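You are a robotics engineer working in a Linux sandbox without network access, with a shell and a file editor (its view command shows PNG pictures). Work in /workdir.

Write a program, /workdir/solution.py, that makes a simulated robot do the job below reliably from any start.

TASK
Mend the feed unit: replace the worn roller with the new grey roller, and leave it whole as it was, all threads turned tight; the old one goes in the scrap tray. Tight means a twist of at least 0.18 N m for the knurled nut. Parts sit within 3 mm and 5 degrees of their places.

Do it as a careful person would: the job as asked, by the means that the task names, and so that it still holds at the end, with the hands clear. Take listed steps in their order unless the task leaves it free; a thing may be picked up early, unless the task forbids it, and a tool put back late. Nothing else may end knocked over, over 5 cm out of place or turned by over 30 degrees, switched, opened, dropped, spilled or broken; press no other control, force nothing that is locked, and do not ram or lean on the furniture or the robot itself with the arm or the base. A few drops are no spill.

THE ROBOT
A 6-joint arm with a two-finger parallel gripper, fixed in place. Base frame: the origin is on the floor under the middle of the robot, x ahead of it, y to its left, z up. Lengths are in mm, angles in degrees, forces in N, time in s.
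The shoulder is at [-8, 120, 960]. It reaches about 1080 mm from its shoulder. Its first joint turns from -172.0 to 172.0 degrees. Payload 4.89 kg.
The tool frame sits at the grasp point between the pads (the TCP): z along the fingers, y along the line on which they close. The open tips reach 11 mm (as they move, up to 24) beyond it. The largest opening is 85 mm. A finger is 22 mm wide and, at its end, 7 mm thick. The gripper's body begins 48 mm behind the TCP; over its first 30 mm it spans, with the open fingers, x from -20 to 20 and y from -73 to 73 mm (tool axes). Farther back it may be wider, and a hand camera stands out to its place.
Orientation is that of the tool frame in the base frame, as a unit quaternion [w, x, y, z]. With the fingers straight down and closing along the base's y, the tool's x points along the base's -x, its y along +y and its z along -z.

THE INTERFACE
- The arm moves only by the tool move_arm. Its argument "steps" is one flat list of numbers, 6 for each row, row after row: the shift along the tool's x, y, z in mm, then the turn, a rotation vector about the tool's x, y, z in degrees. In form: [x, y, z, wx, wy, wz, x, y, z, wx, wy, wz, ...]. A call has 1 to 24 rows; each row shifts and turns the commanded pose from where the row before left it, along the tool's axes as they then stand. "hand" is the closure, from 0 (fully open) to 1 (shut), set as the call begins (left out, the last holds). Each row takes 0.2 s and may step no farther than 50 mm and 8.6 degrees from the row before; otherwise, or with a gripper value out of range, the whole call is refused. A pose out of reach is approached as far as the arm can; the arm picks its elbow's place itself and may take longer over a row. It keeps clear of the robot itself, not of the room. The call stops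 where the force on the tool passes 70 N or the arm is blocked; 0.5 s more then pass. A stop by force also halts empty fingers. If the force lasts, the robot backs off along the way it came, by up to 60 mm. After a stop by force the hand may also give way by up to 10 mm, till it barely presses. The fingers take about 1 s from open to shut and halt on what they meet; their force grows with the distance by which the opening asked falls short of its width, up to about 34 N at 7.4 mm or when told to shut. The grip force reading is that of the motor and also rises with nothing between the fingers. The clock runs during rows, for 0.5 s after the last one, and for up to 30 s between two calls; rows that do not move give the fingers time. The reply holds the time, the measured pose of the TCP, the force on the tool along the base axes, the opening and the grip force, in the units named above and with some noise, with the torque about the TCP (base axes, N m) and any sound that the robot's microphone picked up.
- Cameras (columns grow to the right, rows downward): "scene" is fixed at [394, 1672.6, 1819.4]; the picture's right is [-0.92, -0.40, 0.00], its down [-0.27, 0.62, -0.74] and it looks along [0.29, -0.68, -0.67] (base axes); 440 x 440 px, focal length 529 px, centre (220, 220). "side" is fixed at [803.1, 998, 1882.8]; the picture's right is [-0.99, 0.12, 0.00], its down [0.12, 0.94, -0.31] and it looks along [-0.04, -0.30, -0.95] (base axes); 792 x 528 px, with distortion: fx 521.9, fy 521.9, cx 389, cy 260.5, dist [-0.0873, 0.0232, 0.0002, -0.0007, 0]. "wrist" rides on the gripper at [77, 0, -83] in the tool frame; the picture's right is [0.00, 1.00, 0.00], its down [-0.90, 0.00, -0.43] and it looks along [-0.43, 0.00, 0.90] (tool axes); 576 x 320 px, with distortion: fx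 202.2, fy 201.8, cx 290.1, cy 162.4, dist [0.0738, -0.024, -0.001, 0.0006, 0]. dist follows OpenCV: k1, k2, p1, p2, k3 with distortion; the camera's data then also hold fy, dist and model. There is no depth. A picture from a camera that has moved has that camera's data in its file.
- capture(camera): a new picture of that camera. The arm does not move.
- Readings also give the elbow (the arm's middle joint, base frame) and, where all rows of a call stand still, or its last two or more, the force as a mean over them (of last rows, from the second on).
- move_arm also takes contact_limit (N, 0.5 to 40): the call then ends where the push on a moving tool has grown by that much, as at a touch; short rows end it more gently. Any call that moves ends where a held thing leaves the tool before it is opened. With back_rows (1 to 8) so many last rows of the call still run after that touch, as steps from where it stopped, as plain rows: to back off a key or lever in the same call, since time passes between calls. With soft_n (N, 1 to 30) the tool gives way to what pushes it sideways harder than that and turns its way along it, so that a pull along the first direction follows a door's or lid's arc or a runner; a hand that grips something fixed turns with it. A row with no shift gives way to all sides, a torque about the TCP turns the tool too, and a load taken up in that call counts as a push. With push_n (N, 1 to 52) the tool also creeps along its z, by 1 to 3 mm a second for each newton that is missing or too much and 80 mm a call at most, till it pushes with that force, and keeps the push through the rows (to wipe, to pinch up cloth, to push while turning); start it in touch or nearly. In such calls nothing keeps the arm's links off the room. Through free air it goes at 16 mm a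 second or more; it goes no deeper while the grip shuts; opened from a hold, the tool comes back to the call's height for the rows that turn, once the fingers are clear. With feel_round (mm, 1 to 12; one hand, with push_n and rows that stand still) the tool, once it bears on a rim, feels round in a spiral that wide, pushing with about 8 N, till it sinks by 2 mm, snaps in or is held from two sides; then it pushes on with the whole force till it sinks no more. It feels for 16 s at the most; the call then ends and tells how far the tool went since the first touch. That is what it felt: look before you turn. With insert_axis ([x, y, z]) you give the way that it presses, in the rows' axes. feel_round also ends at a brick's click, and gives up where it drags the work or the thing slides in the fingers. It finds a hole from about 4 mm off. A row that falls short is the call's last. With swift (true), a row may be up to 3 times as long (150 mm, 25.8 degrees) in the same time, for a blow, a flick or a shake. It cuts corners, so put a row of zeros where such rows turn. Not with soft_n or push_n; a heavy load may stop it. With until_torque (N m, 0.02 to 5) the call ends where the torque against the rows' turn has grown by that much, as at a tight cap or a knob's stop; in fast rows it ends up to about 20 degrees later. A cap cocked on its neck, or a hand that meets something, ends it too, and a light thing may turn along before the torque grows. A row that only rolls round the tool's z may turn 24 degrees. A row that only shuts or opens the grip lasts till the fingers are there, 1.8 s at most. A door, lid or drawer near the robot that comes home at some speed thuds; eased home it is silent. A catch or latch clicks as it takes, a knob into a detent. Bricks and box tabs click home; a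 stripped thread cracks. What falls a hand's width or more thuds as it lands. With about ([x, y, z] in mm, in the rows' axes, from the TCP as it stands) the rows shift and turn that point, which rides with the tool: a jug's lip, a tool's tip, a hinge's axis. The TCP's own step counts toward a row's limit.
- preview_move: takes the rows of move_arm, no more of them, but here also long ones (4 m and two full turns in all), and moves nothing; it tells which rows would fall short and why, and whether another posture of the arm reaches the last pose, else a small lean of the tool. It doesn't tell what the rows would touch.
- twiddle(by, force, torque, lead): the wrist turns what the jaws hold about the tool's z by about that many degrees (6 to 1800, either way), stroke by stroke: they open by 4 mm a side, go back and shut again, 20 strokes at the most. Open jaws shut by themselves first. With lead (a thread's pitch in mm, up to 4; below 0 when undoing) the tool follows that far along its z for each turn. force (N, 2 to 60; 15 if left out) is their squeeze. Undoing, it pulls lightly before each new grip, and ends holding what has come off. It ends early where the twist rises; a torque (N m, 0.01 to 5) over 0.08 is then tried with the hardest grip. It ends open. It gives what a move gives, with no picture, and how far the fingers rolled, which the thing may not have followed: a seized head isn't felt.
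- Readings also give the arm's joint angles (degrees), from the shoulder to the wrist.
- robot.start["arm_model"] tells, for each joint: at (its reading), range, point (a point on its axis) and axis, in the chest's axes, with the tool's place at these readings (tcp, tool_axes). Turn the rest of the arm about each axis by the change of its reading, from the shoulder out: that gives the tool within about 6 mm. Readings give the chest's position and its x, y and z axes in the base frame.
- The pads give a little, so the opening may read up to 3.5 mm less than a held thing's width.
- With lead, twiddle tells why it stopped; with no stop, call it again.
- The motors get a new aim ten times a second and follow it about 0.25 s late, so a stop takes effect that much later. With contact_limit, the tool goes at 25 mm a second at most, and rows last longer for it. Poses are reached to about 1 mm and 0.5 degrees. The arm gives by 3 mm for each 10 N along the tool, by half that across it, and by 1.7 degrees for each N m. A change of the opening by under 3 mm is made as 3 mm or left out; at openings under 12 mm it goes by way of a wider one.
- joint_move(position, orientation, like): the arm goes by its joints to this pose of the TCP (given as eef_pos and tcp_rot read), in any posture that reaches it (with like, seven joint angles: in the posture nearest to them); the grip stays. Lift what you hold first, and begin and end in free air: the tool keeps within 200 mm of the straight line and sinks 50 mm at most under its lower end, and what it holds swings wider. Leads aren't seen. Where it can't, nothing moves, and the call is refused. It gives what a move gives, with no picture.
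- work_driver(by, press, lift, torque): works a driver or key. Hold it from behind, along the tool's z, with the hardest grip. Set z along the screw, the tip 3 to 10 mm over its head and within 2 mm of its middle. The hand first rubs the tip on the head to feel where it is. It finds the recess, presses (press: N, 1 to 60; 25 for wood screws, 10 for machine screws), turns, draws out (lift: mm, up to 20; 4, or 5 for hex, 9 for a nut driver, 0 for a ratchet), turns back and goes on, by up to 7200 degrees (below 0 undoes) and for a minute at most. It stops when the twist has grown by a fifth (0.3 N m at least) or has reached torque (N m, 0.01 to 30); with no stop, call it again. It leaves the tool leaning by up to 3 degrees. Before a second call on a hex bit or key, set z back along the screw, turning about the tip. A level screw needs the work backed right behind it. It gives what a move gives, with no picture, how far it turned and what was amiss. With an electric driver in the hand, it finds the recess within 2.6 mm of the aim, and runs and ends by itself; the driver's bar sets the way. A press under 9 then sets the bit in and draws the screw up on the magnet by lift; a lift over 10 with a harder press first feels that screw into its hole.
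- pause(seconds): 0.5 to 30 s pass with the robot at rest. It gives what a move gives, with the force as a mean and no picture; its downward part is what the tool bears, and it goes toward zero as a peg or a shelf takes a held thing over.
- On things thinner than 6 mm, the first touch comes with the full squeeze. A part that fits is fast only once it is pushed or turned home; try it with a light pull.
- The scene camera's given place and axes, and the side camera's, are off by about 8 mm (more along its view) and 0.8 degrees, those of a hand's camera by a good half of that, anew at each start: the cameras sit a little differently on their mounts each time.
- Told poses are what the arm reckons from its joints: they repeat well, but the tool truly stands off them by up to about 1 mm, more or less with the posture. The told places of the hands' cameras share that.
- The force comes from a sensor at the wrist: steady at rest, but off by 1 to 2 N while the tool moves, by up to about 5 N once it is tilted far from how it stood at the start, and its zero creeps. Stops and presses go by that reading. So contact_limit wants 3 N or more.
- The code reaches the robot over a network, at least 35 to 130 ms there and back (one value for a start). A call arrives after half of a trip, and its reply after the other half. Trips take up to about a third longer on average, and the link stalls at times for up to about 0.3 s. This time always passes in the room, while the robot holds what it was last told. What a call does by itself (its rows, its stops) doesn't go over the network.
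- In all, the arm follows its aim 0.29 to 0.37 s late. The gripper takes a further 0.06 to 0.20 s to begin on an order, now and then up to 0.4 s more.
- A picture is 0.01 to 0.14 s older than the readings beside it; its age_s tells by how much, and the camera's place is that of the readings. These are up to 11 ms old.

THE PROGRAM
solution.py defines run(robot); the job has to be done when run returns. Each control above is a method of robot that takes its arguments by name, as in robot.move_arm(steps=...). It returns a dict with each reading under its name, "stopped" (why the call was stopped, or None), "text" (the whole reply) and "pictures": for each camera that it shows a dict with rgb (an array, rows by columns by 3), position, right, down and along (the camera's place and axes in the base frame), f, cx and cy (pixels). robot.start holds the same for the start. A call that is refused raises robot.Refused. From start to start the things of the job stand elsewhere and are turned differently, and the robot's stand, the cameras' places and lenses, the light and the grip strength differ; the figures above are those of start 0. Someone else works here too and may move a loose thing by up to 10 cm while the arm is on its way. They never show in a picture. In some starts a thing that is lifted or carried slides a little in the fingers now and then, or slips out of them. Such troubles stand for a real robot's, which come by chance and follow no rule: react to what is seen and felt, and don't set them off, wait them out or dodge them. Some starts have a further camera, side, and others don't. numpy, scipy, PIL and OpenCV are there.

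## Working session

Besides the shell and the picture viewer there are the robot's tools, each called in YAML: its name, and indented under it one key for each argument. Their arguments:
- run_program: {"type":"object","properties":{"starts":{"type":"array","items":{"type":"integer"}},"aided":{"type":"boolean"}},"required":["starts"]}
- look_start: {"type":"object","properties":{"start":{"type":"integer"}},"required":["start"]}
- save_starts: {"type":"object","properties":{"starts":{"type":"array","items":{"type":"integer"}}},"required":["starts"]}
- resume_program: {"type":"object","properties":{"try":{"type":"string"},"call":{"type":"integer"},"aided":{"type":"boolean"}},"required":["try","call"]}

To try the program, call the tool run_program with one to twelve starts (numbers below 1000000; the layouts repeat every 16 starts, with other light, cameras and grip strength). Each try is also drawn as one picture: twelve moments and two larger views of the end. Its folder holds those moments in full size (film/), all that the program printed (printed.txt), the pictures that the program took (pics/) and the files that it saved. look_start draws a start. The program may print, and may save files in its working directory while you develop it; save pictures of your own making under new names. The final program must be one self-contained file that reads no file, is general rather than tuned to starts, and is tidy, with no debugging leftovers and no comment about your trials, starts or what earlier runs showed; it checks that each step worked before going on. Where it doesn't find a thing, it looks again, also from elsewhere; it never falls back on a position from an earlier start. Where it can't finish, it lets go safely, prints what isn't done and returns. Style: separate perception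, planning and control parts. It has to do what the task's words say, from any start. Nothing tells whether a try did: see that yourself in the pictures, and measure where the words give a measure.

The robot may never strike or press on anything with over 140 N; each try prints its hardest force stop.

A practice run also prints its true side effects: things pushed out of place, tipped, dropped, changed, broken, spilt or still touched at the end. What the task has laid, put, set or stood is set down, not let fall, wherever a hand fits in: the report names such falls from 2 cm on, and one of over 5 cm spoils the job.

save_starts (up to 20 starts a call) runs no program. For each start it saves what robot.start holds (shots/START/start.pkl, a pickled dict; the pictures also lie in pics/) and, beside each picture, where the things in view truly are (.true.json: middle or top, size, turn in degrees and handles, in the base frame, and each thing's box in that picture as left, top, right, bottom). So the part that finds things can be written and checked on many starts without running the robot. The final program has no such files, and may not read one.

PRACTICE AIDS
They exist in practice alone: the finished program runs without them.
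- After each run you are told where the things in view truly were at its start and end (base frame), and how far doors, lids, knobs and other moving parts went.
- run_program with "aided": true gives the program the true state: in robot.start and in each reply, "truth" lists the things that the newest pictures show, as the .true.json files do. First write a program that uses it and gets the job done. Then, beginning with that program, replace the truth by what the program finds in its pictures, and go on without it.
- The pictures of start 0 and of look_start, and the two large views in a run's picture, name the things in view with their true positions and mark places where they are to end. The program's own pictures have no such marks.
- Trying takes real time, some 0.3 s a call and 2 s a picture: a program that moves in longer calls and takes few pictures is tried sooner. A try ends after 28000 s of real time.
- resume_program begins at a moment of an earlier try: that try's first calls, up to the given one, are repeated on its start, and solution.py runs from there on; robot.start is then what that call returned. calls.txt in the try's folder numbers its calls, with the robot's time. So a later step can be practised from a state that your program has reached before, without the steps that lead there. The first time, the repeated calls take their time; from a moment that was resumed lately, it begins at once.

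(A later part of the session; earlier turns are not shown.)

```bash
cd /workdir; cat src/d_scene.py; sed -n 308,332p src/g_job.py
```

```text
@dataclass(eq=False)
class Part:
    """A part, the stud or shaft that it belongs on, and what is known of it."""
    kind: Kind
    stud: int = 0
    fitted: bool = True
    pose: np.ndarray = None      # where it was last seen, while it is loose
    lost: bool = False
    undone: float = 0.0          # how far a nut stands above its seat
    tight: bool = False
    misses: list = field(default_factory=list)     # where it was looked for in vain
    grips: list = field(default_factory=list)      # the tool poses tried on it since it was last held

    def go_missing(self, pose):
        self.fitted, self.lost, self.pose = False, True, pose
        self.misses.append(pose)

    def rule_out(self, pose):
        self.misses += [pose] * 3

    def turn_up(self, pose):
        """Takes note of where it was found, a long part the same way round as before."""
        if not self.kind.round and self.pose is not None and pose[:3, 0] @ self.pose[:3, 0] < 0:
            pose = pose @ upright((0, 0, 0), 180)
        if self.pose is not None and gap(self.pose, pose) > 20:
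            self.grips = []
        self.lost, self.pose = False, pose


SURE_SUPPORT = 0.58     # shares of a model's edges that the pictures confirm
GOOD_SUPPORT = 0.36
FAIR_SUPPORT = 0.30
HELD_SUPPORT = 0.25
TIPS = [(0, 0, 0), (25, 0, 0), (-25, 0, 0), (0, 15, 0), (0, -15, 0)]
NEAR, FAR = (2.5, 1.5, 1.5), (9, 6, 4, 2.5, 1.5)      # how many pixels off an edge is sought, round by round


def as_screen(solid):
    """The solid as something that only hides others."""
    return Solid(solid.hull, weight=0.0)


def inside(points, body, margin):
    """Which points lie over or under a convex body, or within the margin of it."""
    return depth_inside(cv2.convexHull(body[:, :2].astype(np.float32))[:, 0].astype(float), points[:, :2]) > -margin


def ranked(found):
    """The (edge support, pose) pairs from the best to the worst, one for each place."""
    found = sorted(found, key=lambda item: -item[0])
    return [item for rank, item in enumerate(found) if all(gap(item[1], pose) > 15 for _, pose in found[:rank])]


def in_fingers(tool, pose):
    """A part's pose in the tool frame, once the fingers have centred and squared it."""
    held = inverse(tool) @ pose
    z = unit_vector(held[:3, 2] * ([0, 1, 0] if by_its_ends(held) else [1, 0, 1]))
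    y = np.array([0.0, 0.0, 1.0] if by_its_ends(held) else [0.0, np.copysign(1.0, held[1, 1]), 0.0])
    return frame(held[:3, 3] * [1, 0, 1], np.stack([np.cross(y, z), y, z], 1))


def level_axes(tool):
    """Axes with y along the fingers' closing line and z up."""
    return rotation(UP * (bearing(tool[:3, 1]) - 90))


def measure_held(view, kind, held):
    """A part's pose in the tool frame just after it is gripped, while its height is still known."""
    play = (3, 0.5, 0, 0, 0, 0 if kind.round else 0.3)
    pose = fit_edges([view], kind.solids, view.tool @ held, play, (4, 2.5, 1.5, 1.5), axes=level_axes(view.tool))
    return inverse(view.tool) @ pose if edge_support([view], kind.solids, pose)[0] > GOOD_SUPPORT else held


def track_held(view, kind, held):
    """The (edge support, pose in the tool frame) of a held part that may have slid down or pivoted."""
    def fit(slide, play, handicap):
        pose = fit_edges([view], kind.solids, shifted(start, -UP * slide), play, (4, 2.5, 1.5),
                         axes=level_axes(view.tool))
        return edge_support([view], kind.solids, pose)[0] - handicap, pose

    start, slides = view.tool @ held, np.arange(0, min(kind.height, 24), 3.0)
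    slid = [fit(slide, (0.1, 0.1, 5, 0, 0, 0), 0.07) for slide in slides]
    fits = [fit(0.0, (0.4, 0.4, 0, 0, 0, 0), 0.0)] + [item for item in slid if item[1][2, 3] < start[2, 3] - 1.2]
    fits += [fit(slide, (0.5, 0.1, 5, 0, 10, 0), 0.15) for slide in slides]
    support, pose = max(fits, key=lambda item: item[0])
    return support, inverse(view.tool) @ pose


class Scene:
    """What is known of the bench and of the things on it."""

    def __init__(self):
        self.worn, self.grey = Part(WORN_ROLLER), Part(GREY_ROLLER, fitted=False)
        self.bush, self.plate, self.nuts = Part(BUSH), Part(PLATE), [Part(NUT, -1), Part(NUT, 1)]
        self.tray = Part(TRAY, fitted=False)
        self.parts = [self.worn, self.grey, self.bush, self.plate, *self.nuts]
        self.things = [self.tray, *self.parts]
        self.unit = self.map = None
        self.room, self.boards = np.zeros((0, 3)), []

    @property
    def bench(self):
        return self.unit[2, 3]

    def fitted(self):
        return [(part.kind, part.stud) for part in self.parts if part.fitted]

    def seat(self, part):
        return self.unit @ seat_offset(part.kind, part.stud)

    def place(self, part):
        return shifted(self.seat(part), UP * part.undone) if part.fitted else part.pose

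    def loose_bodies(self, without=None):
        """The hulls of the things off the unit whose place is known."""
        bodies = [transform(part.pose, part.kind.hull) for part in self.parts
                  if part is not without and not (part.fitted or part.lost or part.pose is None)]
        if self.tray is not without and self.tray.pose is not None:
            bodies += [transform(self.tray.pose, wall) for wall in TRAY_WALLS]
        return bodies

    def bodies(self, without=None):
        """The hulls of all things whose place is known."""
        bodies = [transform(self.unit, solid.hull) for solid in BARE_UNIT]
        bodies += [transform(self.place(part), part.kind.hull) for part in self.parts
                   if part.fitted and part is not without]
        return bodies + self.loose_bodies(without)

    def lift_all(self, rise):
        self.unit = shifted(self.unit, UP * rise)
        self.room = self.room + UP * rise
        for part in (self.grey, self.tray):
            part.pose = None if part.pose is None else shifted(part.pose, UP * rise)

    def set_room(self, points):
        tops = obstacle_tops(points, self.bench)
        self.boards = boards(tops, self.bench)
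        self.room = np.vstack([tops, *self.boards])
        self.clear_room()

    def complete_room(self):
        """Adds what the map tells of things whose height couldn't be measured."""
        bulk = self.map.bulk(self.room, self.bodies() + self.boards, self.bench)
        self.room = np.vstack([self.room, self.map.black_things, bulk])
        self.clear_room()

    def clear_room(self):
        """Takes the points that belong to the known things out of the room."""
        for body in self.bodies():
            self.room = self.room[~inside(self.room, body, 12) | (self.room[:, 2] > self.bench + TALL)]

    def screened(self, views, part, pose):
        """The views without what the other things hide of a part at this pose."""
        bodies = [body for body in self.bodies(without=part)
                  if body[:, 2].max() > lowest_point(part.kind, pose) + 5 and part.kind is not TRAY
                  and np.linalg.norm(body[:, :2].mean(0) - pose[:2, 3]) > 5]
        return [view.without(body for body in bodies
                             if np.linalg.norm(body[:, :2] - view.pose()[:2, 3], axis=1).min() < gap(view.pose(), pose))
                for view in views]

    def track_unit(self, views):
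        """Follows the unit by its fixed parts. Returns whether it was seen."""
        solids = BARE_UNIT + [as_screen(solid) for solid in unit_solids(self.fitted())[len(BARE_UNIT):]]
        fits = [fit_edges(views, solids, self.unit, FLAT, reaches) for reaches in (NEAR, FAR)]
        (support, count), pose = max(((edge_support(views, solids, pose), pose) for pose in fits),
                                     key=lambda fit: fit[0])
        if support > GOOD_SUPPORT and count > 80:
            self.unit = pose
            return True
        return False

    def track(self, views, part):
        """Follows a loose part that has moved little. Returns whether it was seen."""
        views = self.screened(views, part, part.pose)
        support, pose = max((best_fit(views, part.kind, [part.pose], reaches=reaches) for reaches in (NEAR, FAR)),
                            key=lambda fit: fit[0])
        if support > SURE_SUPPORT or support > FAIR_SUPPORT and looks_like(views, part.kind, pose):
            part.pose = pose
            return True
        return False

    def floors(self):
        """The (hull, height over the bench) of the things that a loose part may come to rest on."""
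        floors = [(transform(self.unit, BARE_UNIT[0].hull), BASE_TOP)]
        if self.tray.pose is not None:
            floors.append((transform(self.tray.pose, TRAY.hull), TRAY_FLOOR))
        if self.plate.fitted:
            floors.append((transform(self.seat(self.plate), PLATE.hull), PLATE.seat + PLATE.height / 2))
        return floors

    def floors_under(self, pose):
        return [height for hull, height in self.floors() if inside(pose[None, :3, 3], hull, 0)[0]] or [0.0]

    def is_taken(self, point, part):
        """Whether something other than the part is known to be at this point."""
        return any(inside(point[None], body, 3)[0] and body[:, 2].min() - 3 < point[2] < body[:, 2].max() + 3
                   for body in self.bodies(without=part))

    def match(self, views, part, place, floor):
        """The (edge support, pose) of the best way for the part to rest at about this (x, y, yaw)."""
        poses = resting_poses(part.kind, *place, self.bench + floor)
        middle = poses[0][:3, 3]
        near = seeing(self.screened(seeing(views, middle, 8), part, poses[0]), middle, 4)
        if not near or not looks_like(near, part.kind, poses[0]):
            return 0.0, poses[0]
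        support, pose = best_fit(near, part.kind, poses)
        possible = part is self.tray or floor in self.floors_under(pose) and not self.is_taken(pose[:3, 3], part)
        return support * (possible and looks_like(near, part.kind, pose)), pose

    def candidates(self, views, part, centre, radius):
        """The (edge support, pose) of all that may be this loose part, the likeliest first."""
        regions = [(Region(centre, radius, self.map, 80 if part is self.tray else 35), 0.0)]
        if part is not self.tray:
            regions += [(Region(hull.mean(0), 75, self.map, 200), height) for hull, height in self.floors()]
        found = []
        for region, floor in regions:
            others = [body for body in self.bodies(without=part) if body[:, 2].max() > self.bench + floor + 3]
            for place in likely_places([view.without(others) for view in views], part.kind, region, self.bench + floor):
                support, pose = self.match(views, part, place, floor)
                support -= 0.1 * self.map.grid.value(self.map.from_bare, pose[:3, 3]) / region.slack
                if support > HELD_SUPPORT and sum(gap(pose, miss) < 10 for miss in part.misses) < 3:
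                    found.append((support, pose))
        return ranked(found)

    def examine(self, views, part, pose):
        """The (edge support, pose) of a candidate in views from near by, where it may also prove to be tilted."""
        under = lowest_point(part.kind, pose) - self.bench
        floor = min(self.floors_under(pose), key=lambda height: abs(height - under))
        support, pose = self.match(views, part, (*pose[:2, 3], yaw_of(pose)), floor)
        views = self.screened(views, part, pose)
        starts = [pose @ frame(axes=rotation(tip)) for tip in TIPS]
        starts += resting_poses(part.kind, *pose[:2, 3], yaw_of(pose), self.bench + floor)[:2]
        tilted = best_fit(views, part.kind, starts, ANYHOW, FAR[:2] + FAR)
        if part is not self.tray and tilted[0] > support + 0.1 and looks_like(views, part.kind, tilted[1]):
            return tilted
        return support, pose

    def may_be_seated(self, part):
        """Whether the part's seat is open and has all that belongs under it."""
        if part is self.tray:
            return False
        under = [other.kind.seat for other in self.parts if other.fitted and other.kind is not NUT]
        if part.kind is NUT:
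            return self.plate.fitted
        return len(under) == [GREY_ROLLER.seat, BUSH.seat, PLATE.seat].index(part.kind.seat)

    def is_seated(self, views, part, least=HELD_SUPPORT):
        """Whether a part that nothing covers is seen at its place on the unit."""
        seat = shifted(self.seat(part), UP * part.undone)
        support, pose = best_fit(self.screened(views, part, seat), part.kind, [seat], reaches=(3, 2, 1.5))
        return support > least and gap(pose, seat) < 2.5

    def find_seated(self, views, part):
        """Whether a lost part has come to rest on its shaft or stud. It then counts as fitted."""
        if self.may_be_seated(part):
            for part.undone in (THREAD_LENGTH, THREAD_LENGTH / 2, 0.0) if part.kind is NUT else (0.0,):
                if self.is_seated(views, part, GOOD_SUPPORT):
                    part.fitted, part.lost, part.tight, part.pose = True, False, False, None
                    return True
        return False

    def is_scrapped(self, part):
        return not (part.fitted or part.lost or part.pose is None) and TRAY_FLOOR in self.floors_under(part.pose)
            raise GiveUp(f"there is no room to set the {self.load.kind.name} down")
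        self.set_down(tool)

    def fetch(self, part):
        """Returns whether it got the part upright and by its middle; if not, the part now lies more handily."""
        self.pick(part)
        if self.load and (tilt_in_hand(part.kind, self.held) > 3 or abs(self.held[0, 3]) > 12
                          or self.held[2, 3] > finger_reach(part.kind.width) + 2):
            self.park()
        return self.load is not None


class Job(Worker):
    """The steps of the repair, each checked before the next."""

    def __init__(self, robot):
        super().__init__(robot)
        self.shift = np.zeros(3)      # how far the unit has been slid from its place
        self.nut_grip = None          # where the tool takes the nut that is being turned
        self.strokes = None           # the lowest and highest yaw of the strokes on that nut
        self.slides_back = 0
        self.both_tried = self.inspected = False

    def hover_over(self, plan):
        """Goes over the tool pose that `plan` gives with its lift, till the unit is seen to stay. Returns the pose."""
```

```bash
cd /workdir; cat src/e_plan.py
```

```text
# ======================================================================================
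# Planning
# ======================================================================================

POINTING_DOWN = np.diag([-1.0, 1.0, -1.0])
TIP_GAP = 2.0          # the fingertips stay this far above a part's underside
FINGER_ROOM = 12.0     # the jaws open this much wider than a part, or half as much in a narrow place
STEEPEST_LEAN = 45.0
LAYING_TILT = 35.0     # a flat part on its edge that is let go with this tilt comes to lie on its face
FARTHEST_SHIFT = 46.0  # the unit is slid no farther than this from its place
LINK_UNDERSIDE = 46 * np.vstack([ring(np.cos(dip), -np.sin(dip), count=8) for dip in np.radians([0, 40, 75])])


def tool_down(position, yaw, lean=0.0):
    """The tool pointing down; at yaw 0 its camera is on the -x side. It leans about its closing line."""
    return frame(position, rotation(UP * yaw) @ POINTING_DOWN @ rotation([0, lean, 0]))


def backed_off(tool, length):
    return shifted(tool, -length * tool[:3, 2])


class ArmShape:
    """What the arm can reach and where its links are, from its model."""

    def __init__(self, start):
        model = start["arm_model"]
        chest = frame(start["chest position"], np.array(start["chest axes"]).T)
        points, axes = transform(chest, model["point"]), np.array(model["axis"]) @ chest[:3, :3].T
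        links = np.diff(points[[1, 3, 4]], axis=0)
        self.origin = points[0]
        self.upper_arm, self.forearm = np.linalg.norm(np.cross(links, axes[1]), axis=1)
        self.span = self.upper_arm + self.forearm
        self.side = (points[5] - points[0]) @ axes[1]
        self.wrist = abs((points[6] - points[5]) @ axes[5])
        self.hand = (transform(chest, model["tcp"]) - points[5]) @ axes[6]
        self.roll_limit = min(np.abs(model["range"][6])) - 8

    def azimuth(self, point):
        return bearing(point - self.origin)

    def radius(self, point):
        return float(np.linalg.norm((point - self.origin)[:2]))

    def polar(self, azimuth, radius, z):
        return np.append((self.origin + radius * heading(azimuth))[:2], z)

    def posture(self, tool):
        """The first joint's angle, the wrist's roll, the length left to stretch, and the wrist's last two joints."""
        x, z = tool[:3, 0], tool[:3, 2]
        centre = tool[:3, 3] - self.hand * z
        swing = self.azimuth(centre) - np.degrees(np.arcsin(self.side / max(self.radius(centre), self.side)))
        inward = unit_vector(np.cross(heading(swing + 90), z))
        corner = centre + self.wrist * inward
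        roll = np.degrees(np.arctan2(np.cross(inward, x) @ z, inward @ x))
        stretch = np.hypot((corner - self.origin) @ heading(swing), corner[2] - self.origin[2])
        return swing, roll, self.span - stretch, (centre, corner)

    def link_points(self, tool):
        """Points on the underside of the wrist and of the forearm, with the elbow up."""
        swing, _, left, (centre, corner) = self.posture(tool)
        aside, stretch = heading(swing + 90), self.span - max(left, 1e-3)
        end = corner - self.side * aside
        bend = np.arccos((self.forearm ** 2 + stretch ** 2 - self.upper_arm ** 2) / (2 * self.forearm * stretch))
        elbow = end + self.forearm * rotation(aside * np.degrees(bend)) @ unit_vector(self.origin - end)
        links = [(centre + 70 * tool[:3, 2], centre, 3), (1.2 * centre - 0.2 * corner, corner, 5),
                 (corner, end - 30 * aside, 6), (end, elbow, 12)]
        return (np.vstack([np.linspace(*link) for link in links])[:, None] + LINK_UNDERSIDE).reshape(-1, 3)

    def reaches(self, tool, spare=5.0):
        _, roll, left, _ = self.posture(tool)
        return left >= spare and abs(roll) <= self.roll_limit

    def drawn_in(self, tool, spare=5.0):
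        """The pose, moved toward the robot as far as is needed to reach it."""
        for _ in range(20):
            missing = spare - self.posture(tool)[2]
            if missing <= 0:
                break
            tool = shifted(tool, -(missing + 0.2) * heading(self.azimuth(tool[:3, 3])))
        return tool

    def split(self, tool):
        """The tool's yaw, counted the way the wrist winds, and the rotation vector of its lean."""
        axis = np.cross(-UP, tool[:3, 2])
        lean = unit_vector(axis) * np.degrees(np.arctan2(np.linalg.norm(axis), -tool[2, 2]))
        swing, roll, _, _ = self.posture(tool)
        yaw = bearing(-rotation(-lean) @ tool[:3, 0])
        return swing - roll + wrap(yaw - swing + roll), lean

    def blend(self, start, goal, shares):
        """Poses between two, turning the way that the wrist can."""
        (yaw0, lean0), (yaw1, lean1) = self.split(start), self.split(goal)
        return [frame(start[:3, 3] + share * (goal[:3, 3] - start[:3, 3]),
                      rotation(lean0 + share * (lean1 - lean0)) @ rotation(UP * (yaw0 + share * (yaw1 - yaw0)))
                      @ POINTING_DOWN) for share in shares]

    def turn_between(self, start, goal):
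        (yaw0, lean0), (yaw1, lean1) = self.split(start), self.split(goal)
        return abs(yaw1 - yaw0) + np.linalg.norm(lean1 - lean0)


def box_points(x, y, z, spacing):
    """Points on the surface of a box, given its three (low, high) ranges."""
    steps = [np.linspace(low, high, int(np.ceil((high - low) / spacing)) + 1) for low, high in (x, y, z)]
    points = np.stack(np.meshgrid(*steps, indexing="ij"), -1)
    surface = np.ones(points.shape[:3], bool)
    surface[1:-1, 1:-1, 1:-1] = False
    return points[surface]


def hand_points(opening):
    """Points on the gripper and its camera, in the tool frame."""
    half, tip = opening / 2, finger_reach(opening)
    finger = np.vstack([box_points((-11, 11), (half, half + 8), (tip - 10, tip), 4),
                        box_points((-11, 11), (half, half + 13), (tip - 40, tip - 10), 6),
                        box_points((-18, 18), (half, half + 29), (-45, tip - 40), 8),
                        box_points((-20, 20), (0, 59 + opening / 6), (-85, -48), 8)])
    return np.vstack([finger, finger * [1, -1, 1], box_points((-38, 38), (-38, 38), (-130, -85), 10),
                      box_points((38, 98), (-18, 18), (-120, -85), 8),
                      box_points((-60, -38), (-25, 25), (-120, -82), 8)])


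class Terrain:
    """The heights of everything on the bench, grown sideways by each of several margins."""
    MARGINS = (2, 6, 12, 20)
    PENALTIES = (300, 30, 8, 2)

    def __init__(self, shape, centre, tops, bodies):
        self.shape, self.bench, self.grid = shape, centre[2], Grid(centre, 640, 2.0)
        heights = np.full(self.grid.xy.shape[:2], self.bench, np.float32)
        index = self.grid.index(tops)
        np.maximum.at(heights, (index[:, 1], index[:, 0]), tops[:, 2] + 4)
        heights = cv2.dilate(heights, np.ones((3, 3), np.uint8))
        for points in bodies:
            cover = np.zeros_like(heights)
            cv2.fillConvexPoly(cover, cv2.convexHull(self.grid.index(points)), float(points[:, 2].max()))
            heights = np.maximum(heights, cover)
        self.layers = [cv2.dilate(heights, cv2.getStructuringElement(cv2.MORPH_ELLIPSE, (margin + 1,) * 2))
                       for margin in self.MARGINS]

    def depths(self, points):
        """For each margin and each of these points in the base frame, how deep it lies in the terrain."""
        index = self.grid.index(points)
        return np.array([layer[index[:, 1], index[:, 0]] for layer in self.layers]) - points[:, 2]

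    def overlaps(self, tool, points):
        """The same for points of the hand, given in the tool frame, and for those of the arm."""
        return self.depths(np.vstack([transform(tool, points), self.shape.link_points(tool)]))

    def admits(self, *tools, spare=3.0):
        """Whether the arm reaches all these poses with its links in free air; it can't feel with them."""
        return (all(self.shape.reaches(tool, spare) for tool in tools)
                and all(self.depths(self.shape.link_points(tool))[2].max() < 0 for tool in tools))

    def penalty(self, depths):
        hits = np.sum(depths > 0, 1)
        return float(np.dot(self.PENALTIES, (hits > 0) + hits / 100))

    def cost(self, tool, points):
        return self.penalty(self.overlaps(tool, points))


def plan_route(terrain, start, goal, points, layer, headroom):
    """Poses along the straight way from start to goal, as low as the terrain lets the points pass."""
    shape = terrain.shape
    length = gap(start, goal) + 1.3 * shape.turn_between(start, goal)
    if length < 8:
        return [goal]
    shares = np.linspace(0, 1, int(length / 8) + 2)
    poses = shape.blend(start, goal, shares)
    along = shares * length
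    free_at_ends = [np.sum(terrain.overlaps(end, points).max(1) <= 0) - 1 for end in (start, goal)]
    layers = np.minimum(layer, np.minimum(free_at_ends[0] + along // 16, free_at_ends[1] + (length - along) // 16))
    heights = np.full(len(poses), min(start[2, 3], goal[2, 3]))
    heights[[0, -1]] = start[2, 3], goal[2, 3]
    for _ in range(2):
        for index, (pose, margin) in enumerate(zip(poses, layers.astype(int))):
            if margin >= 0:
                needed = pose[2, 3] + terrain.overlaps(pose, points)[margin].max() + headroom
                heights[index] = max(heights[index], needed)
        heights = np.max(heights - 2.5 * np.abs(along[:, None] - along), 1)
        poses = [shape.drawn_in(shifted(pose, UP * (z - pose[2, 3])), 3.0) for pose, z in zip(poses, heights)]
    return poses + [goal]


def cheapest(options):
    """The choice of the lowest cost among (cost, choice) pairs, or None."""
    return min(options, key=lambda option: option[0], default=(0, None))[1]


def grip_at(kind, pose, yaw, lean=0.0):
    """The tool pose that takes the part through its middle, as deep as its underside allows."""
    tool = tool_down(pose[:3, 3], yaw, lean)
    under = pose[2, 3] - lowest_point(kind, pose) if kind.round else kind.height / 2
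    room = under - TIP_GAP - 11 * abs(tool[2, 0])
    beyond = max(room / -tool[2, 2], 2.0)
    uphill = (beyond * -tool[2, 2] - room) / np.copysign(max(abs(tool[2, 0]), 0.5), tool[2, 0])
    reach = finger_reach(grip_width(kind, inverse(tool) @ pose))
    return shifted(backed_off(tool, reach - beyond), uphill * tool[:3, 0])


def safe_tilt(kind):
    """A part that is let go with less tilt than this comes to stand on its end."""
    return 0.55 * np.degrees(np.arctan2(kind.width - 4, kind.height))


def tilt_in_hand(kind, held):
    """How far from upright a held part is when the tool points down."""
    return off_upright(kind, frame(axes=POINTING_DOWN) @ held)


def approaches(kind, pose):
    """The (cost, yaw, lean) of the ways to come at a part; those that let it be stood upright cost least."""
    if not kind.round:
        return [(3 * abs(lean), yaw_of(pose) + turn, lean) for turn in (0, 180) for lean in (0, -4, 4, -12, 12)]
    if off_upright(kind, pose) < 8:
        return [(8 * abs(lean) ** 0.8, yaw, side * lean)
                for yaw in range(0, 360, 10) for lean in (0, 5, 10, 18, 30) for side in ((1, -1) if lean else (1,))]
    if off_upright(kind, pose) > 150:
        return [(100 * (lean == 0), yaw, lean)
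                for yaw in range(0, 360, 10) for lean in (STEEPEST_LEAN, 0, -STEEPEST_LEAN)]
    ways = []
    for yaw in bearing(pose[:3, 2]) + np.array([0, 180]):
        for lean in np.linspace(-STEEPEST_LEAN, STEEPEST_LEAN, 19):
            left = tilt_in_hand(kind, inverse(tool_down((0, 0, 0), yaw, lean)) @ pose) - STEEPEST_LEAN
            ways.append((0.2 * abs(lean) + 0.6 * max(left, 0) + 100 * (left > safe_tilt(kind)), yaw, lean))
            if tilt_of(pose) > 80:
                ways.append((0.2 * abs(lean) + 130, yaw + 90, lean))
    return ways


def grip_choices(kind, pose):
    """The (cost, tool pose, opening) of the grips on a part, also off its middle, higher up and with little room."""
    choices = []
    for cost, yaw, lean in approaches(kind, pose):
        tool = grip_at(kind, pose, yaw, lean)
        way, offsets, rate = (heading(yaw), (0, -4, 4), 6) if kind.round else (pose[:3, 0], range(-54, 55, 9), 1.5)
        choices += [(cost + rate * abs(offset) + 2 * rise + 5 * (FINGER_ROOM - room),
                     shifted(tool, offset * way + rise * UP), grip_width(kind, inverse(tool) @ pose) + room)
                    for offset in offsets for room in (FINGER_ROOM, FINGER_ROOM / 2)
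                    for rise in (0, 22, 28) if rise == 0 or rise < kind.height - 10]
    return sorted(choices, key=lambda choice: choice[0])


def plan_grip(terrain, kind, pose, now, lift, dislike):
    """The (cost, tool pose, opening) of the best grip on a part from which the hand can rise by `lift`."""
    shape, best, hands = terrain.shape, (np.inf, None, None), {}
    for cost, tool, opening in grip_choices(kind, pose):
        if cost < best[0] and terrain.admits(tool, shifted(tool, UP * lift), backed_off(tool, lift)):
            if opening not in hands:
                hands[opening] = hand_points(opening)
            cost += terrain.cost(tool, hands[opening]) + 0.02 * shape.turn_between(now, tool) + dislike(tool)
            if cost < best[0] and terrain.overlaps(backed_off(tool, lift), hands[opening])[1].max() < 0:
                best = (cost, tool, opening)
    return best


def plan_drag(terrain, bench, kind, pose):
    """The (cost, tool pose, shift) with which the shut fingers press on a part and draw it into the open."""
    body, points, options = transform(pose, body_points(kind)), hand_points(0), [(np.inf, None, None)]
    body = body[body[:, 2] > pose[2, 3] - 1]
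    top = body[np.linalg.norm(body[:, :2] - pose[:2, 3], axis=1) < 16, 2].max(initial=pose[2, 3])
    for shift in (35 * heading(angle) for angle in range(0, 360, 20)):
        cost = sum(terrain.penalty(terrain.depths(body + share * shift)) for share in (0.3, 0.6, 1.0)) / 3
        cost += 5 * max(0, 40 - bench.grid.value(bench.from_edge, body + shift).min())
        for yaw in range(0, 360, 20):
            tools = [tool_down((*(pose[:3, 3] + way)[:2], top + finger_reach(0)), yaw) for way in (0, shift)]
            if terrain.admits(*tools, *(shifted(tool, UP * 30) for tool in tools)):
                options.append((cost + sum(terrain.cost(tool, points) for tool in tools), tools[0], shift))
    return min(options, key=lambda option: option[0])


def like_any(tool, grips):
    """A cost for each of these grips that has the fingers at about the same places as the tool."""
    return 150 * sum(gap(tool, grip) < 12 and abs(tool[:3, 1] @ grip[:3, 1]) > 0.9 for grip in grips)


def plan_strokes(terrain, position):
    """The (cost, (lowest yaw, highest yaw)) of the best strokes with which to turn a nut at this place."""
    shape, points = terrain.shape, hand_points(NUT.width + FINGER_ROOM)
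    swing = shape.posture(tool_down(position, 0))[0]
    yaws = swing + np.arange(-165, 166, 15)
    costs = [terrain.cost(tool_down(position, yaw), points) for yaw in yaws]
    options = []
    for count in (12, 10, 8, 6, 4):
        for first in range(len(yaws) - count):
            part = costs[first:first + count + 1]
            cost = max(part) + np.mean(part) + 5 * (12 - count) + 0.003 * abs(yaws[first + count // 2] - swing)
            options.append((cost, (yaws[first], yaws[first + count])))
    return min(options)


def plan_touch(terrain, tops, now):
    """The tool pose in which the shut fingers touch one of these points, with most room for the hand."""
    points = hand_points(0)
    tools = [tool_down(top + UP * finger_reach(0), yaw) for top in tops for yaw in range(0, 360, 15)]
    return cheapest([(terrain.cost(shifted(tool, UP * 8), points) + 0.01 * terrain.shape.turn_between(now, tool)
                      + 0.02 * terrain.shape.radius(tool[:3, 3]), tool) for tool in tools if terrain.admits(tool)])


def standing_tool(kind, held, position, yaw):
    """The tool pose at this yaw that rests the held part at the position: upright, or as near to that as it can."""
    axis = held[:3, 2] if kind is NUT or held[2, 2] < 0 else -held[:3, 2]
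    off = 0.0 if by_its_ends(held) else np.degrees(np.arctan2(axis[0], -axis[2]))
    rest = next(angle for angle in (0, 90, 180) if abs(off) - angle <= STEEPEST_LEAN + safe_tilt(kind))
    lean = np.clip(off - np.sign(off) * rest, -STEEPEST_LEAN, STEEPEST_LEAN)
    tool = tool_down((0, 0, 0), yaw, lean if abs(lean) > 1.5 else 0.0)
    if by_its_ends(held) and not kind.round:
        tool = tool @ frame(axes=rotation([LAYING_TILT, 0, 0]))
    part = tool @ held
    bottom = min(lowest_point(kind, part), transform(tool, hand_points(kind.width))[:, 2].min() - 0.5)
    return shifted(tool, np.asarray(position) - [part[0, 3], part[1, 3], bottom])


def plan_parking(terrain, bench, kind, held, now, unit, neighbours):
    """The tool pose that stands the held part on a bare spot near the unit, clear of the neighbours' points."""
    shape, points = terrain.shape, hand_points(kind.width + FINGER_ROOM)
    spots = Grid(unit[:3, 3], 360, 12.0).xy.reshape(-1, 2)
    apart = cKDTree(neighbours[:, :2]).query(spots)[0]
    inland = bench.grid.value(bench.from_edge, spots)
    usable = (bench.grid.value(bench.from_clutter, spots) > kind.width / 2 + 8) & (apart > kind.width / 2 + 30)
    costs = (0.04 * np.linalg.norm(spots - unit[:2, 3], axis=1) + 0.02 * np.linalg.norm(spots - now[:2, 3], axis=1)
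             + 0.15 * np.maximum(0, 120 - inland) + 0.3 * np.maximum(0, 65 - apart)
             + 0.08 * np.maximum(0, np.linalg.norm(spots - shape.origin[:2], axis=1) - shape.span))
    stances = [(standing_tool(kind, held, (0, 0, terrain.bench), yaw),
                grip_at(kind, upright((0, 0, terrain.bench + kind.height / 2)), yaw)) for yaw in range(0, 360, 15)]
    line = np.outer(np.linspace(-0.5, 0.5, 9), [kind.length - kind.width, 0, 0])
    best = (np.inf, None)
    for index in sorted(np.flatnonzero(usable & (inland > 45)), key=costs.__getitem__)[:400]:
        for stance in stances:
            if costs[index] >= best[0]:
                return best[1]
            tool, next_grip = (shifted(pose, np.append(spots[index], 0)) for pose in stance)
            footprint = transform(tool @ held, line)
            if (bench.grid.value(bench.from_clutter, footprint).min() > kind.width / 2 + 6
                    and np.linalg.norm(footprint[:, None, :2] - neighbours[:, :2], axis=2).min() > kind.width / 2 + 30
                    and terrain.admits(tool, backed_off(tool, 60), shifted(next_grip, UP * 60), spare=15.0)):
                cost = max(terrain.cost(pose, points) for pose in (tool, next_grip))
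                cost += costs[index] + 0.03 * shape.turn_between(now, tool)
                best = min(best, (cost, tool), key=lambda option: option[0])
    return best[1]


def body_points(kind):
    """Points all over a part, in its own frame."""
    ranges = [(-size / 2, size / 2) for size in (kind.length, kind.width, kind.height)]
    return kind.hull if kind.round else box_points(*ranges, 6)


def plan_fitting(terrain, kind, held, seat, now, lift):
    """The tool pose that brings the held part to its seat, from `lift` above."""
    shape, points = terrain.shape, hand_points(kind.width + FINGER_ROOM)
    options = []
    for turn in range(0, 360, 10) if kind.round else (0, 180):
        tool = seat @ upright((0, 0, 0), turn) @ inverse(held)
        if shape.reaches(tool) and shape.reaches(shifted(tool, UP * lift), 3.0):
            cost = terrain.cost(tool, points) + 0.01 * shape.turn_between(now, tool)
            options.append((cost + (side_on(seat, tool) if kind.round else turn), tool))
    return cheapest(options)


def side_on(unit, tool):
    """A cost that is least where the fingers close across the unit, clear of its pillars."""
    return 10 * abs(tool[:3, 1] @ unit[:3, 0])


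def plan_outlooks(terrain, target, height, count):
    """Tool poses at this height over a point, turned as many different ways as there is room for."""
    shape, points = terrain.shape, hand_points(85)
    for rise in range(0, 300, 30):
        position = shape.drawn_in(tool_down(target + UP * (height + rise), 0), 10.0)[:3, 3]
        swing = shape.posture(tool_down(position, 0))[0]
        tools = [tool_down(position, swing + turn) for turn in range(-140, 141, 20)]
        tools = [tool for tool in tools if terrain.overlaps(tool, points)[-1].max() < -10]
        if len(tools) >= 2 * count:
            return [tools[int(index)] for index in np.linspace(0, len(tools) - 1, count)]
    return []


def plan_unit_shift(terrain, bench, unit, so_far):
    """The shift of the unit, often none, that brings both its nuts within reach and gives room to turn them."""
    shape, base = terrain.shape, transform(unit, box_points((-72, 72), (-42, 42), (2, 2), 8))
    grips = [grip_at(NUT, unit @ seat_offset(NUT, stud), 0) for stud in (-1, 1)]
    shifts = [np.zeros(3)] + [length * heading(angle) for length in range(6, 46, 3) for angle in range(0, 360, 15)]
    best = (np.inf, None)
    for shift in shifts:
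        cost, spare = (25 + np.linalg.norm(shift), 8) if shift.any() else (0, 3)
        if (cost < best[0] and (not shift.any() or np.linalg.norm(so_far + shift) < FARTHEST_SHIFT)
                and all(shape.posture(shifted(grip, shift + UP * 28))[2] >= spare for grip in grips)):
            if shift.any():
                cost += max(terrain.penalty(terrain.depths(base + share * shift)) for share in (0.5, 1.0))
                cost += 5 * max(0, 12 - bench.grid.value(bench.from_edge, base + shift).min())
            if cost < best[0]:
                cost += sum(plan_strokes(terrain, grip[:3, 3] + shift)[0] for grip in grips)
                best = min(best, (cost, shift), key=lambda option: option[0])
    return best[1]


def plan_sliding(terrain, kind, seat, shift):
    """The tool pose that holds a seated roller across the unit while the unit is shifted."""
    tools = [grip_at(kind, seat, yaw_of(seat) + turn) for turn in (0, 180)]
    points = hand_points(kind.width + FINGER_ROOM)
    return cheapest([(terrain.cost(tool, points) + terrain.cost(shifted(tool, shift), points), tool)
                     for tool in tools if terrain.shape.reaches(tool)])


def carrying(tool, held, place):
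    """The pose nearest to `tool` that brings the held part upright to the place, and for a long part in line."""
    part = tool @ held
    down = part[:3, 2] * np.sign(part[2, 2])
    axis = np.cross(down, UP)
    axes = rotation(unit_vector(axis) * np.degrees(np.arcsin(np.linalg.norm(axis)))) @ tool[:3, :3]
    return frame(place[:3, 3] - axes @ held[:3, 3], axes)


def follow_part(kind, tool, before, now):
    """A grip that was planned for the part at one pose, carried over to where it is now."""
    turn = wrap(yaw_of(now) - yaw_of(before)) if not kind.round or tilt_of(now) > 8 else 0.0
    return upright(now[:3, 3], turn) @ shifted(tool, -before[:3, 3])


def filled(body):
    """Points all along a body's level outline."""
    outline = cv2.convexHull(body[:, :2].astype(np.float32))[:, 0].astype(float)
    return spread_along(outline, outline, 8.0)[0]


def plan_scrapping(terrain, kind, held, place, now):
    """The tool pose that stands the held part as near to the place as can be reached."""
    shape, points = terrain.shape, hand_points(kind.width + FINGER_ROOM)
    options = []
    for inward in range(0, 25, 6):
        bottom = place[:3, 3] - inward * heading(shape.azimuth(place[:3, 3])) - UP * kind.height / 2
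        for yaw in range(0, 360, 15):
            tool = standing_tool(kind, held, bottom, yaw)
            if terrain.admits(tool, shifted(tool, UP * 45)):
                options.append((terrain.cost(tool, points) + 0.03 * shape.turn_between(now, tool) + inward, tool))
    return cheapest(options)
```

```bash
cd /workdir; ls runs/025_start104 runs/025_start104/film; cat runs/025_start104/*.txt | grep -v '^ *[0-9]' | tail -30 | cut -c1-300
```

```text
runs/025_start104:
calls.txt
dev.pkl
film
film.png
log.txt
pics
printed.txt
solution.py

runs/025_start104/film:
00_0s.png
01_38s.png
02_82s.png
03_113s.png
04_159s.png
05_203s.png
06_283s.png
07_349s.png
08_480s.png
09_597s.png
10_786s.png
11_852s.png
Done: the grey roller is in, both nuts are tight and the worn roller is in the tray.
sim 852 real 925 cpu 40 calls 503
```

View /workdir/runs/025_start104/film.png

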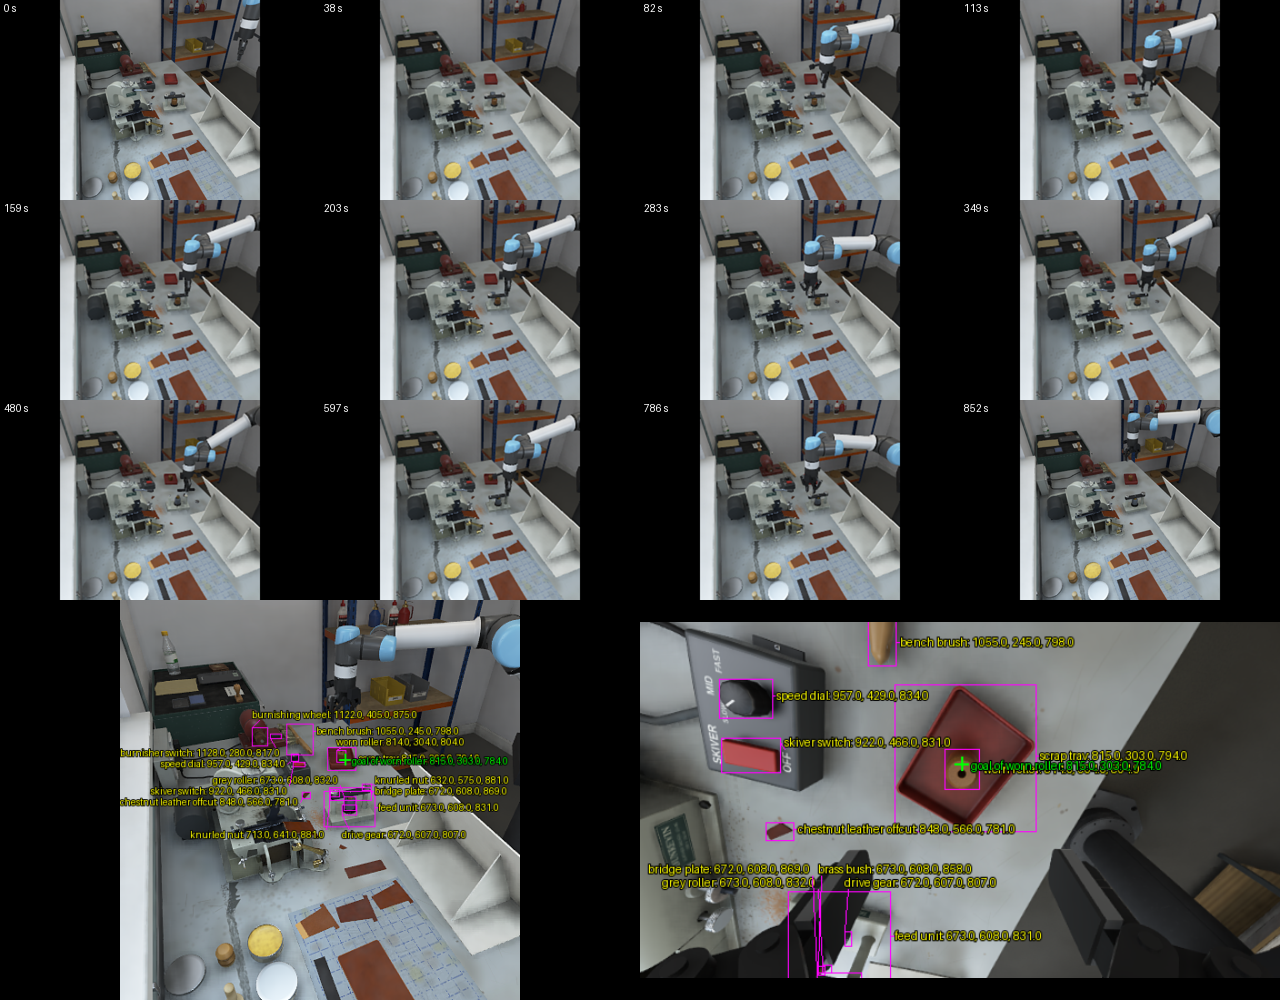

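```bash
cd /workdir; awk '$1>=440' runs/025_start104/log.txt | cut -c1-200 | grep -v '> travel'; ls shots/8; cat shots/8/pics/*side*.true.json | head -c 3000
```

```text
 440  760.8    . 1 {'hand': 1.0} [698.1, 624.6, 900.3] y126 t0.2 F [3.2, 1.8, 0.0] Mz 0.01 o 26.0 
 441  765.5    . 20 {'until_torque': 0.15} [698.2, 624.7, 899.8] y-54 t0.1 F [1.3, 0.0, 0.3] Mz 0.06 o 26.0 
 442  766.7    . 1 {'hand': 0.58} [698.2, 624.7, 899.8] y-54 t0.1 F [1.3, 0.1, 0.0] Mz 0.01 o 36.4 
 443  769.5    . 10 {'swift': True} [697.7, 624.5, 900.0] y126 t0.3 F [0.7, 0.1, -0.9] Mz 0.0 o 36.4 
 444  770.7    . 1 {'hand': 1.0} [698.1, 624.8, 900.1] y126 t0.0 F [2.7, 1.7, 0.2] Mz 0.02 o 26.0 
 445  771.9    . 20 {'until_torque': 0.15} [698.1, 624.9, 900.1] y112 t0.0 F [1.9, 0.5, 0.0] Mz -0.16 o 26.0 S 3: the torque grew by the amount asked; the commanded pose
 445  771.9    > wrench 
 446  772.8     . 1  [698.1, 624.9, 900.1] y110 t0.0 F [0.7, 0.6, -0.3] Mz 0.22 o 26.0 
 447  773.6     . 1  [698.1, 624.9, 900.1] y107 t0.0 F [-0.2, -1.3, 1.2] Mz 0.26 o 26.0 
 448  774.5     . 1  [698.1, 624.9, 900.1] y104 t0.0 F [0.5, -0.2, 0.1] Mz 0.26 o 26.0 
 449  775.4     . 1  [698.1, 624.9, 899.9] y101 t0.0 F [1.2, 0.1, -0.4] Mz 0.29 o 26.0 
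 450  776.2     . 1  [698.1, 624.9, 899.8] y98 t0.0 F [0.9, 0.4, 0.2] Mz 0.22 o 25.6 
 451  777.1     . 1  [698.3, 625.0, 899.7] y95 t0.0 F [1.1, 0.3, 0.2] Mz 0.2 o 25.6 
 452  778.8     . 1  [698.3, 625.0, 899.6] y91 t0.2 F [2.1, 0.9, -0.3] Mz 0.03 o 25.2 
 453  780.5     . 1  [698.3, 625.3, 899.6] y88 t0.2 F [1.8, 0.8, -0.7] Mz 0.12 o 25.2 
 454  781.4     . 1  [698.4, 625.5, 899.7] y86 t0.1 F [0.3, -0.7, -0.3] Mz 0.34 o 25.2 
 455  782.4     . 1  [698.5, 625.0, 899.7] y83 t0.2 F [3.0, 1.6, 0.2] Mz 0.42 o 25.2 
 456  784.5    . 1 {'hand': 0.58} [697.9, 624.7, 900.0] y82 t0.2 F [0.7, 0.4, -0.1] Mz 0.01 o 36.0 
 457  786.0    . 4 {'swift': False} [698.0, 625.1, 926.3] y82 t0.2 F [0.6, 0.3, -0.2] Mz 0.0 o 36.0 
 457  786.0  > try_again knurled nut-1
 457  786.0   > reach_for_nut knurled nut-1
 457  786.0    > hover_over 
 458  787.7      . 5 {'swift': True} [612.7, 561.3, 926.5] y111 t0.5 F [0.8, -0.2, -0.3] Mz 0.01 o 36.0 
 459  787.7     = track_unit  True [657.5 590.8 780.3 y39.1 t0.0]  0.45/253 0.66/245 cpu 0.1
 459  787.7    > descend 
 460  789.7     . 6 {'contact_limit': 5.0} [617.6, 557.4, 899.5] y113 t0.4 F [0.4, -0.1, 0.3] Mz 0.01 o 36.0 
 461  790.6     . 1  [617.4, 557.5, 899.4] y113 t0.4 F [0.7, 0.4, 0.3] Mz 0.02 o 36.0 
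 462  792.0    . 1 {'hand': 1.0} [617.8, 557.6, 899.6] y113 t0.4 F [3.4, 1.7, -0.2] Mz 0.05 o 25.6 
 463  793.1    . 1 {'hand': 0.58} [617.9, 557.6, 899.6] y113 t0.5 F [0.8, 0.1, 0.4] Mz 0.02 o 36.4 
 463  793.1   > screw_down knurled nut-1
 464  795.0    . 6 {'swift': True} [617.5, 558.2, 899.9] y-159 t0.2 F [1.0, -0.5, -0.3] Mz 0.0 o 36.4 
 465  796.4    . 1 {'hand': 1.0} [617.4, 558.2, 900.0] y-159 t0.2 F [1.0, 1.2, -0.4] Mz 0.03 o 25.6 
 465  796.4    > wrench 
 466  797.3     . 1  [617.4, 558.3, 900.0] y-162 t0.3 F [0.9, 0.4, 0.0] Mz 0.4 o 25.6 
 467  798.2     . 1  [617.4, 558.3, 899.8] y-164 t0.2 F [0.5, 0.0, -0.1] Mz 0.35 o 26.0 
 468  799.4    . 1 {'hand': 0.58} [617.4, 558.3, 899.9] y-165 t0.2 F [0.4, 0.1, 0.1] Mz -0.01 o 36.4 
 469  800.9    . 4 {'swift': False} [617.0, 558.1, 926.0] y-165 t0.2 F [1.0, -0.2, -0.3] Mz 0.0 o 36.4 
 469  800.9  > slide_back 
 469  800.9   > slide_unit 
 470  802.1    . 1 {'hand': 0.44} [617.0, 558.1, 926.0] y-165 t0.2 F [1.0, 0.0, -0.5] Mz -0.01 o 48.4 
 470  802.1    > hover_over 
 471  805.1      . 11 {'swift': True} [658.1, 590.8, 921.2] y39 t0.3 F [0.4, -0.3, -0.4] Mz 0.02 o 48.4 
 472  805.1     = track_unit  True [657.5 592.7 780.3 y40.1 t0.0]  0.56/170 0.57/170 cpu 0.1
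 472  805.1    > descend 
 473  809.3     . 17 {'contact_limit': 5.0} [657.6, 592.4, 836.9] y40 t0.4 F [0.3, -0.3, 0.5] Mz 0.0 o 48.4 
 474  810.2     . 1  [656.9, 593.5, 836.9] y40 t0.3 F [0.7, 0.2, -0.2] Mz 0.0 o 48.4 
 475  811.0     . 1  [657.6, 592.5, 837.0] y40 t0.2 F [1.6, 0.6, 0.0] Mz 0.0 o 48.4 
 476  812.3    . 1 {'hand': 1.0} [657.9, 591.8, 837.3] y40 t0.5 F [2.1, -1.3, 0.7] Mz 0.0 o 35.6 
 477  814.8    . 9 {'contact_limit': 30.0} [673.4, 607.6, 837.2] y40 t1.0 F [-11.9, -11.0, 2.8] Mz 0.01 o 35.6 
 478  815.8    . 2  [673.1, 607.5, 837.3] y40 t0.5 F [-2.0, -2.8, 1.6] Mz 0.0 o 35.6 
 479  817.5    . 1 {'hand': 0.44} [673.1, 607.5, 837.3] y40 t0.6 F [0.1, 0.6, 0.1] Mz 0.0 o 48.8 
 480  819.8    . 8 {'swift': False} [674.2, 607.8, 921.2] y40 t0.4 F [0.6, -0.1, 0.1] Mz 0.0 o 48.8 
 481  819.8    = track_unit  True [671.5 607.2 780.3 y40.2 t0.0]  0.56/164 0.56/164 cpu 0.1
 481  819.8  > slide_back 
 481  819.8   > slide_unit 
 481  819.8    > hover_over 
 482  821.1      . 2 {'swift': True} [672.3, 607.0, 921.0] y40 t0.4 F [0.9, -0.1, -0.1] Mz 0.0 o 48.8 
 483  821.1     = track_unit  True [671.4 607.1 780.3 y40.5 t0.0]  0.55/168 0.55/168 cpu 0.1
 483  821.1    > descend 
 484  825.3     . 17 {'contact_limit': 5.0} [672.1, 607.0, 837.3] y40 t0.2 F [0.8, 0.3, 0.9] Mz 0.02 o 48.8 
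 485  826.2     . 1  [671.3, 606.5, 837.3] y40 t0.2 F [0.5, -0.1, 0.6] Mz 0.0 o 48.8 
 486  827.0     . 1  [671.3, 607.6, 836.8] y40 t0.2 F [1.1, 0.4, 0.2] Mz 0.01 o 48.8 
 487  828.3    . 1 {'hand': 1.0} [672.0, 606.9, 837.4] y40 t0.2 F [3.0, -1.8, 1.1] Mz 0.02 o 35.6 
 488  829.6    . 3 {'contact_limit': 30.0} [673.1, 607.3, 837.3] y40 t0.5 F [-15.2, -10.8, 4.3] Mz 0.0 o 35.6 
 489  830.6    . 2  [673.0, 607.2, 837.3] y40 t0.2 F [-1.4, -1.9, 1.8] Mz 0.03 o 35.6 
 490  831.9    . 1 {'hand': 0.44} [673.6, 607.9, 837.0] y40 t0.2 F [0.8, 0.2, 0.3] Mz 0.03 o 48.8 
 491  834.1    . 8 {'swift': False} [673.5, 608.1, 921.2] y40 t0.2 F [0.5, -0.7, -0.4] Mz -0.01 o 48.8 
 492  834.1    = track_unit  True [671.8 608.0 780.3 y40.0 t0.0]  0.57/172 0.57/172 cpu 0.1
 492  834.1  > inspect 
 492  834.1   > look_around 
 493  837.1     . 10 {'swift': True} [671.3, 608.5, 970.2] y176 t0.4 F [0.8, 0.0, 0.0] Mz -0.01 o 48.8 
 494  838.5    . 1 {'hand': 0.0} [671.3, 608.5, 970.1] y176 t0.4 F [0.7, -0.1, 0.2] Mz -0.01 o 85.2 
 496  841.3     . 10 {'swift': True} [671.9, 608.7, 970.0] y36 t0.1 F [0.8, -0.1, -0.5] Mz 0.0 o 85.2 
 498  844.0     . 10 {'swift': True} [671.8, 608.7, 970.1] y-104 t0.0 F [1.3, -0.4, 0.1] Mz 0.01 o 85.2 
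 499  844.0   = track_unit  True [672.3 607.6 780.3 y39.6 t0.0]  0.67/496 0.68/495 cpu 0.4
 499  844.0   = is_seated knurled nut-1 True  0.67/186 cpu 0.0
 499  844.0   = is_seated knurled nut1 True  0.67/210 cpu 0.0
 499  844.0   > look_around 
 500  847.6     . 12 {'swift': True} [813.4, 302.4, 970.6] y-128 t0.1 F [0.7, 0.4, 0.3] Mz 0.0 o 85.2 
 502  852.2     . 19 {'swift': True} [813.3, 302.6, 970.6] y152 t0.3 F [0.4, 0.3, -0.3] Mz 0.01 o 85.2 
 503  852.2   = track scrap tray True [812.7 302.0 794.3 y117.1 t0.0]  0.69/286 0.75/285 cpu 0.0
 503  852.2   = track worn roller True [814.0 302.7 804.3 y29.9 t0.0]  0.63/151 0.63/151 cpu 0.0
pics
start.pkl
{"time_s": 0.0, "things": [{"name": "feed unit", "centre": [675.0, 608.0, 831.0], "size": [144.0, 84.0, 102.0], "yaw": 31.0, "tilt": 0, "foot_top_z": [780.0, 882.0], "box": [359, 206, 416, 272]}, {"name": "drive gear", "centre": [675.0, 608.0, 807.0], "size": [45.0, 45.0, 10.0], "yaw": 31.0, "tilt": 0, "foot_top_z": [802.0, 812.0], "box": [383, 231, 397, 247]}, {"name": "grey roller", "centre": [722.0, 508.0, 800.0], "size": [36.0, 36.0, 40.0], "yaw": 136.0, "tilt": 0, "foot_top_z": [780.0, 820.0], "box": [344, 205, 360, 224]}, {"name": "bridge plate", "centre": [675.0, 608.0, 869.0], "size": [130.0, 24.0, 9.0], "yaw": 31.0, "tilt": 0, "foot_top_z": [865.0, 874.0], "box": [369, 209, 404, 252]}, {"name": "knurled nut", "centre": [631.0, 581.0, 881.0], "size": [26.0, 26.0, 14.0], "yaw": 31.0, "tilt": 0, "foot_top_z": [874.0, 888.0], "box": [393, 201, 404, 213]}, {"name": "knurled nut", "centre": [720.0, 635.0, 881.0], "size": [26.0, 26.0, 14.0], "yaw": 31.0, "tilt": 0, "foot_top_z": [874.0, 888.0], "box": [369, 236, 381, 249]}, {"name": "worn roller", "centre": [675.0, 608.0, 832.0], "size": [36.0, 36.0, 40.0], "yaw": 31.0,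 "tilt": 0, "foot_top_z": [812.0, 852.0], "box": [385, 228, 394, 243]}, {"name": "scrap", "top": [815.0, 303.0, 784.0], "size": [124.0, 94.0], "yaw": -63.0}, {"name": "feed unit leaflet", "centre": [347.0, 723.0, 913.0], "size": [420.0, 193.0, 265.0], "yaw": -47.0, "tilt": 0, "foot_top_z": [780.0, 1045.0], "box": [432, 160, 653, 279]}]}
```

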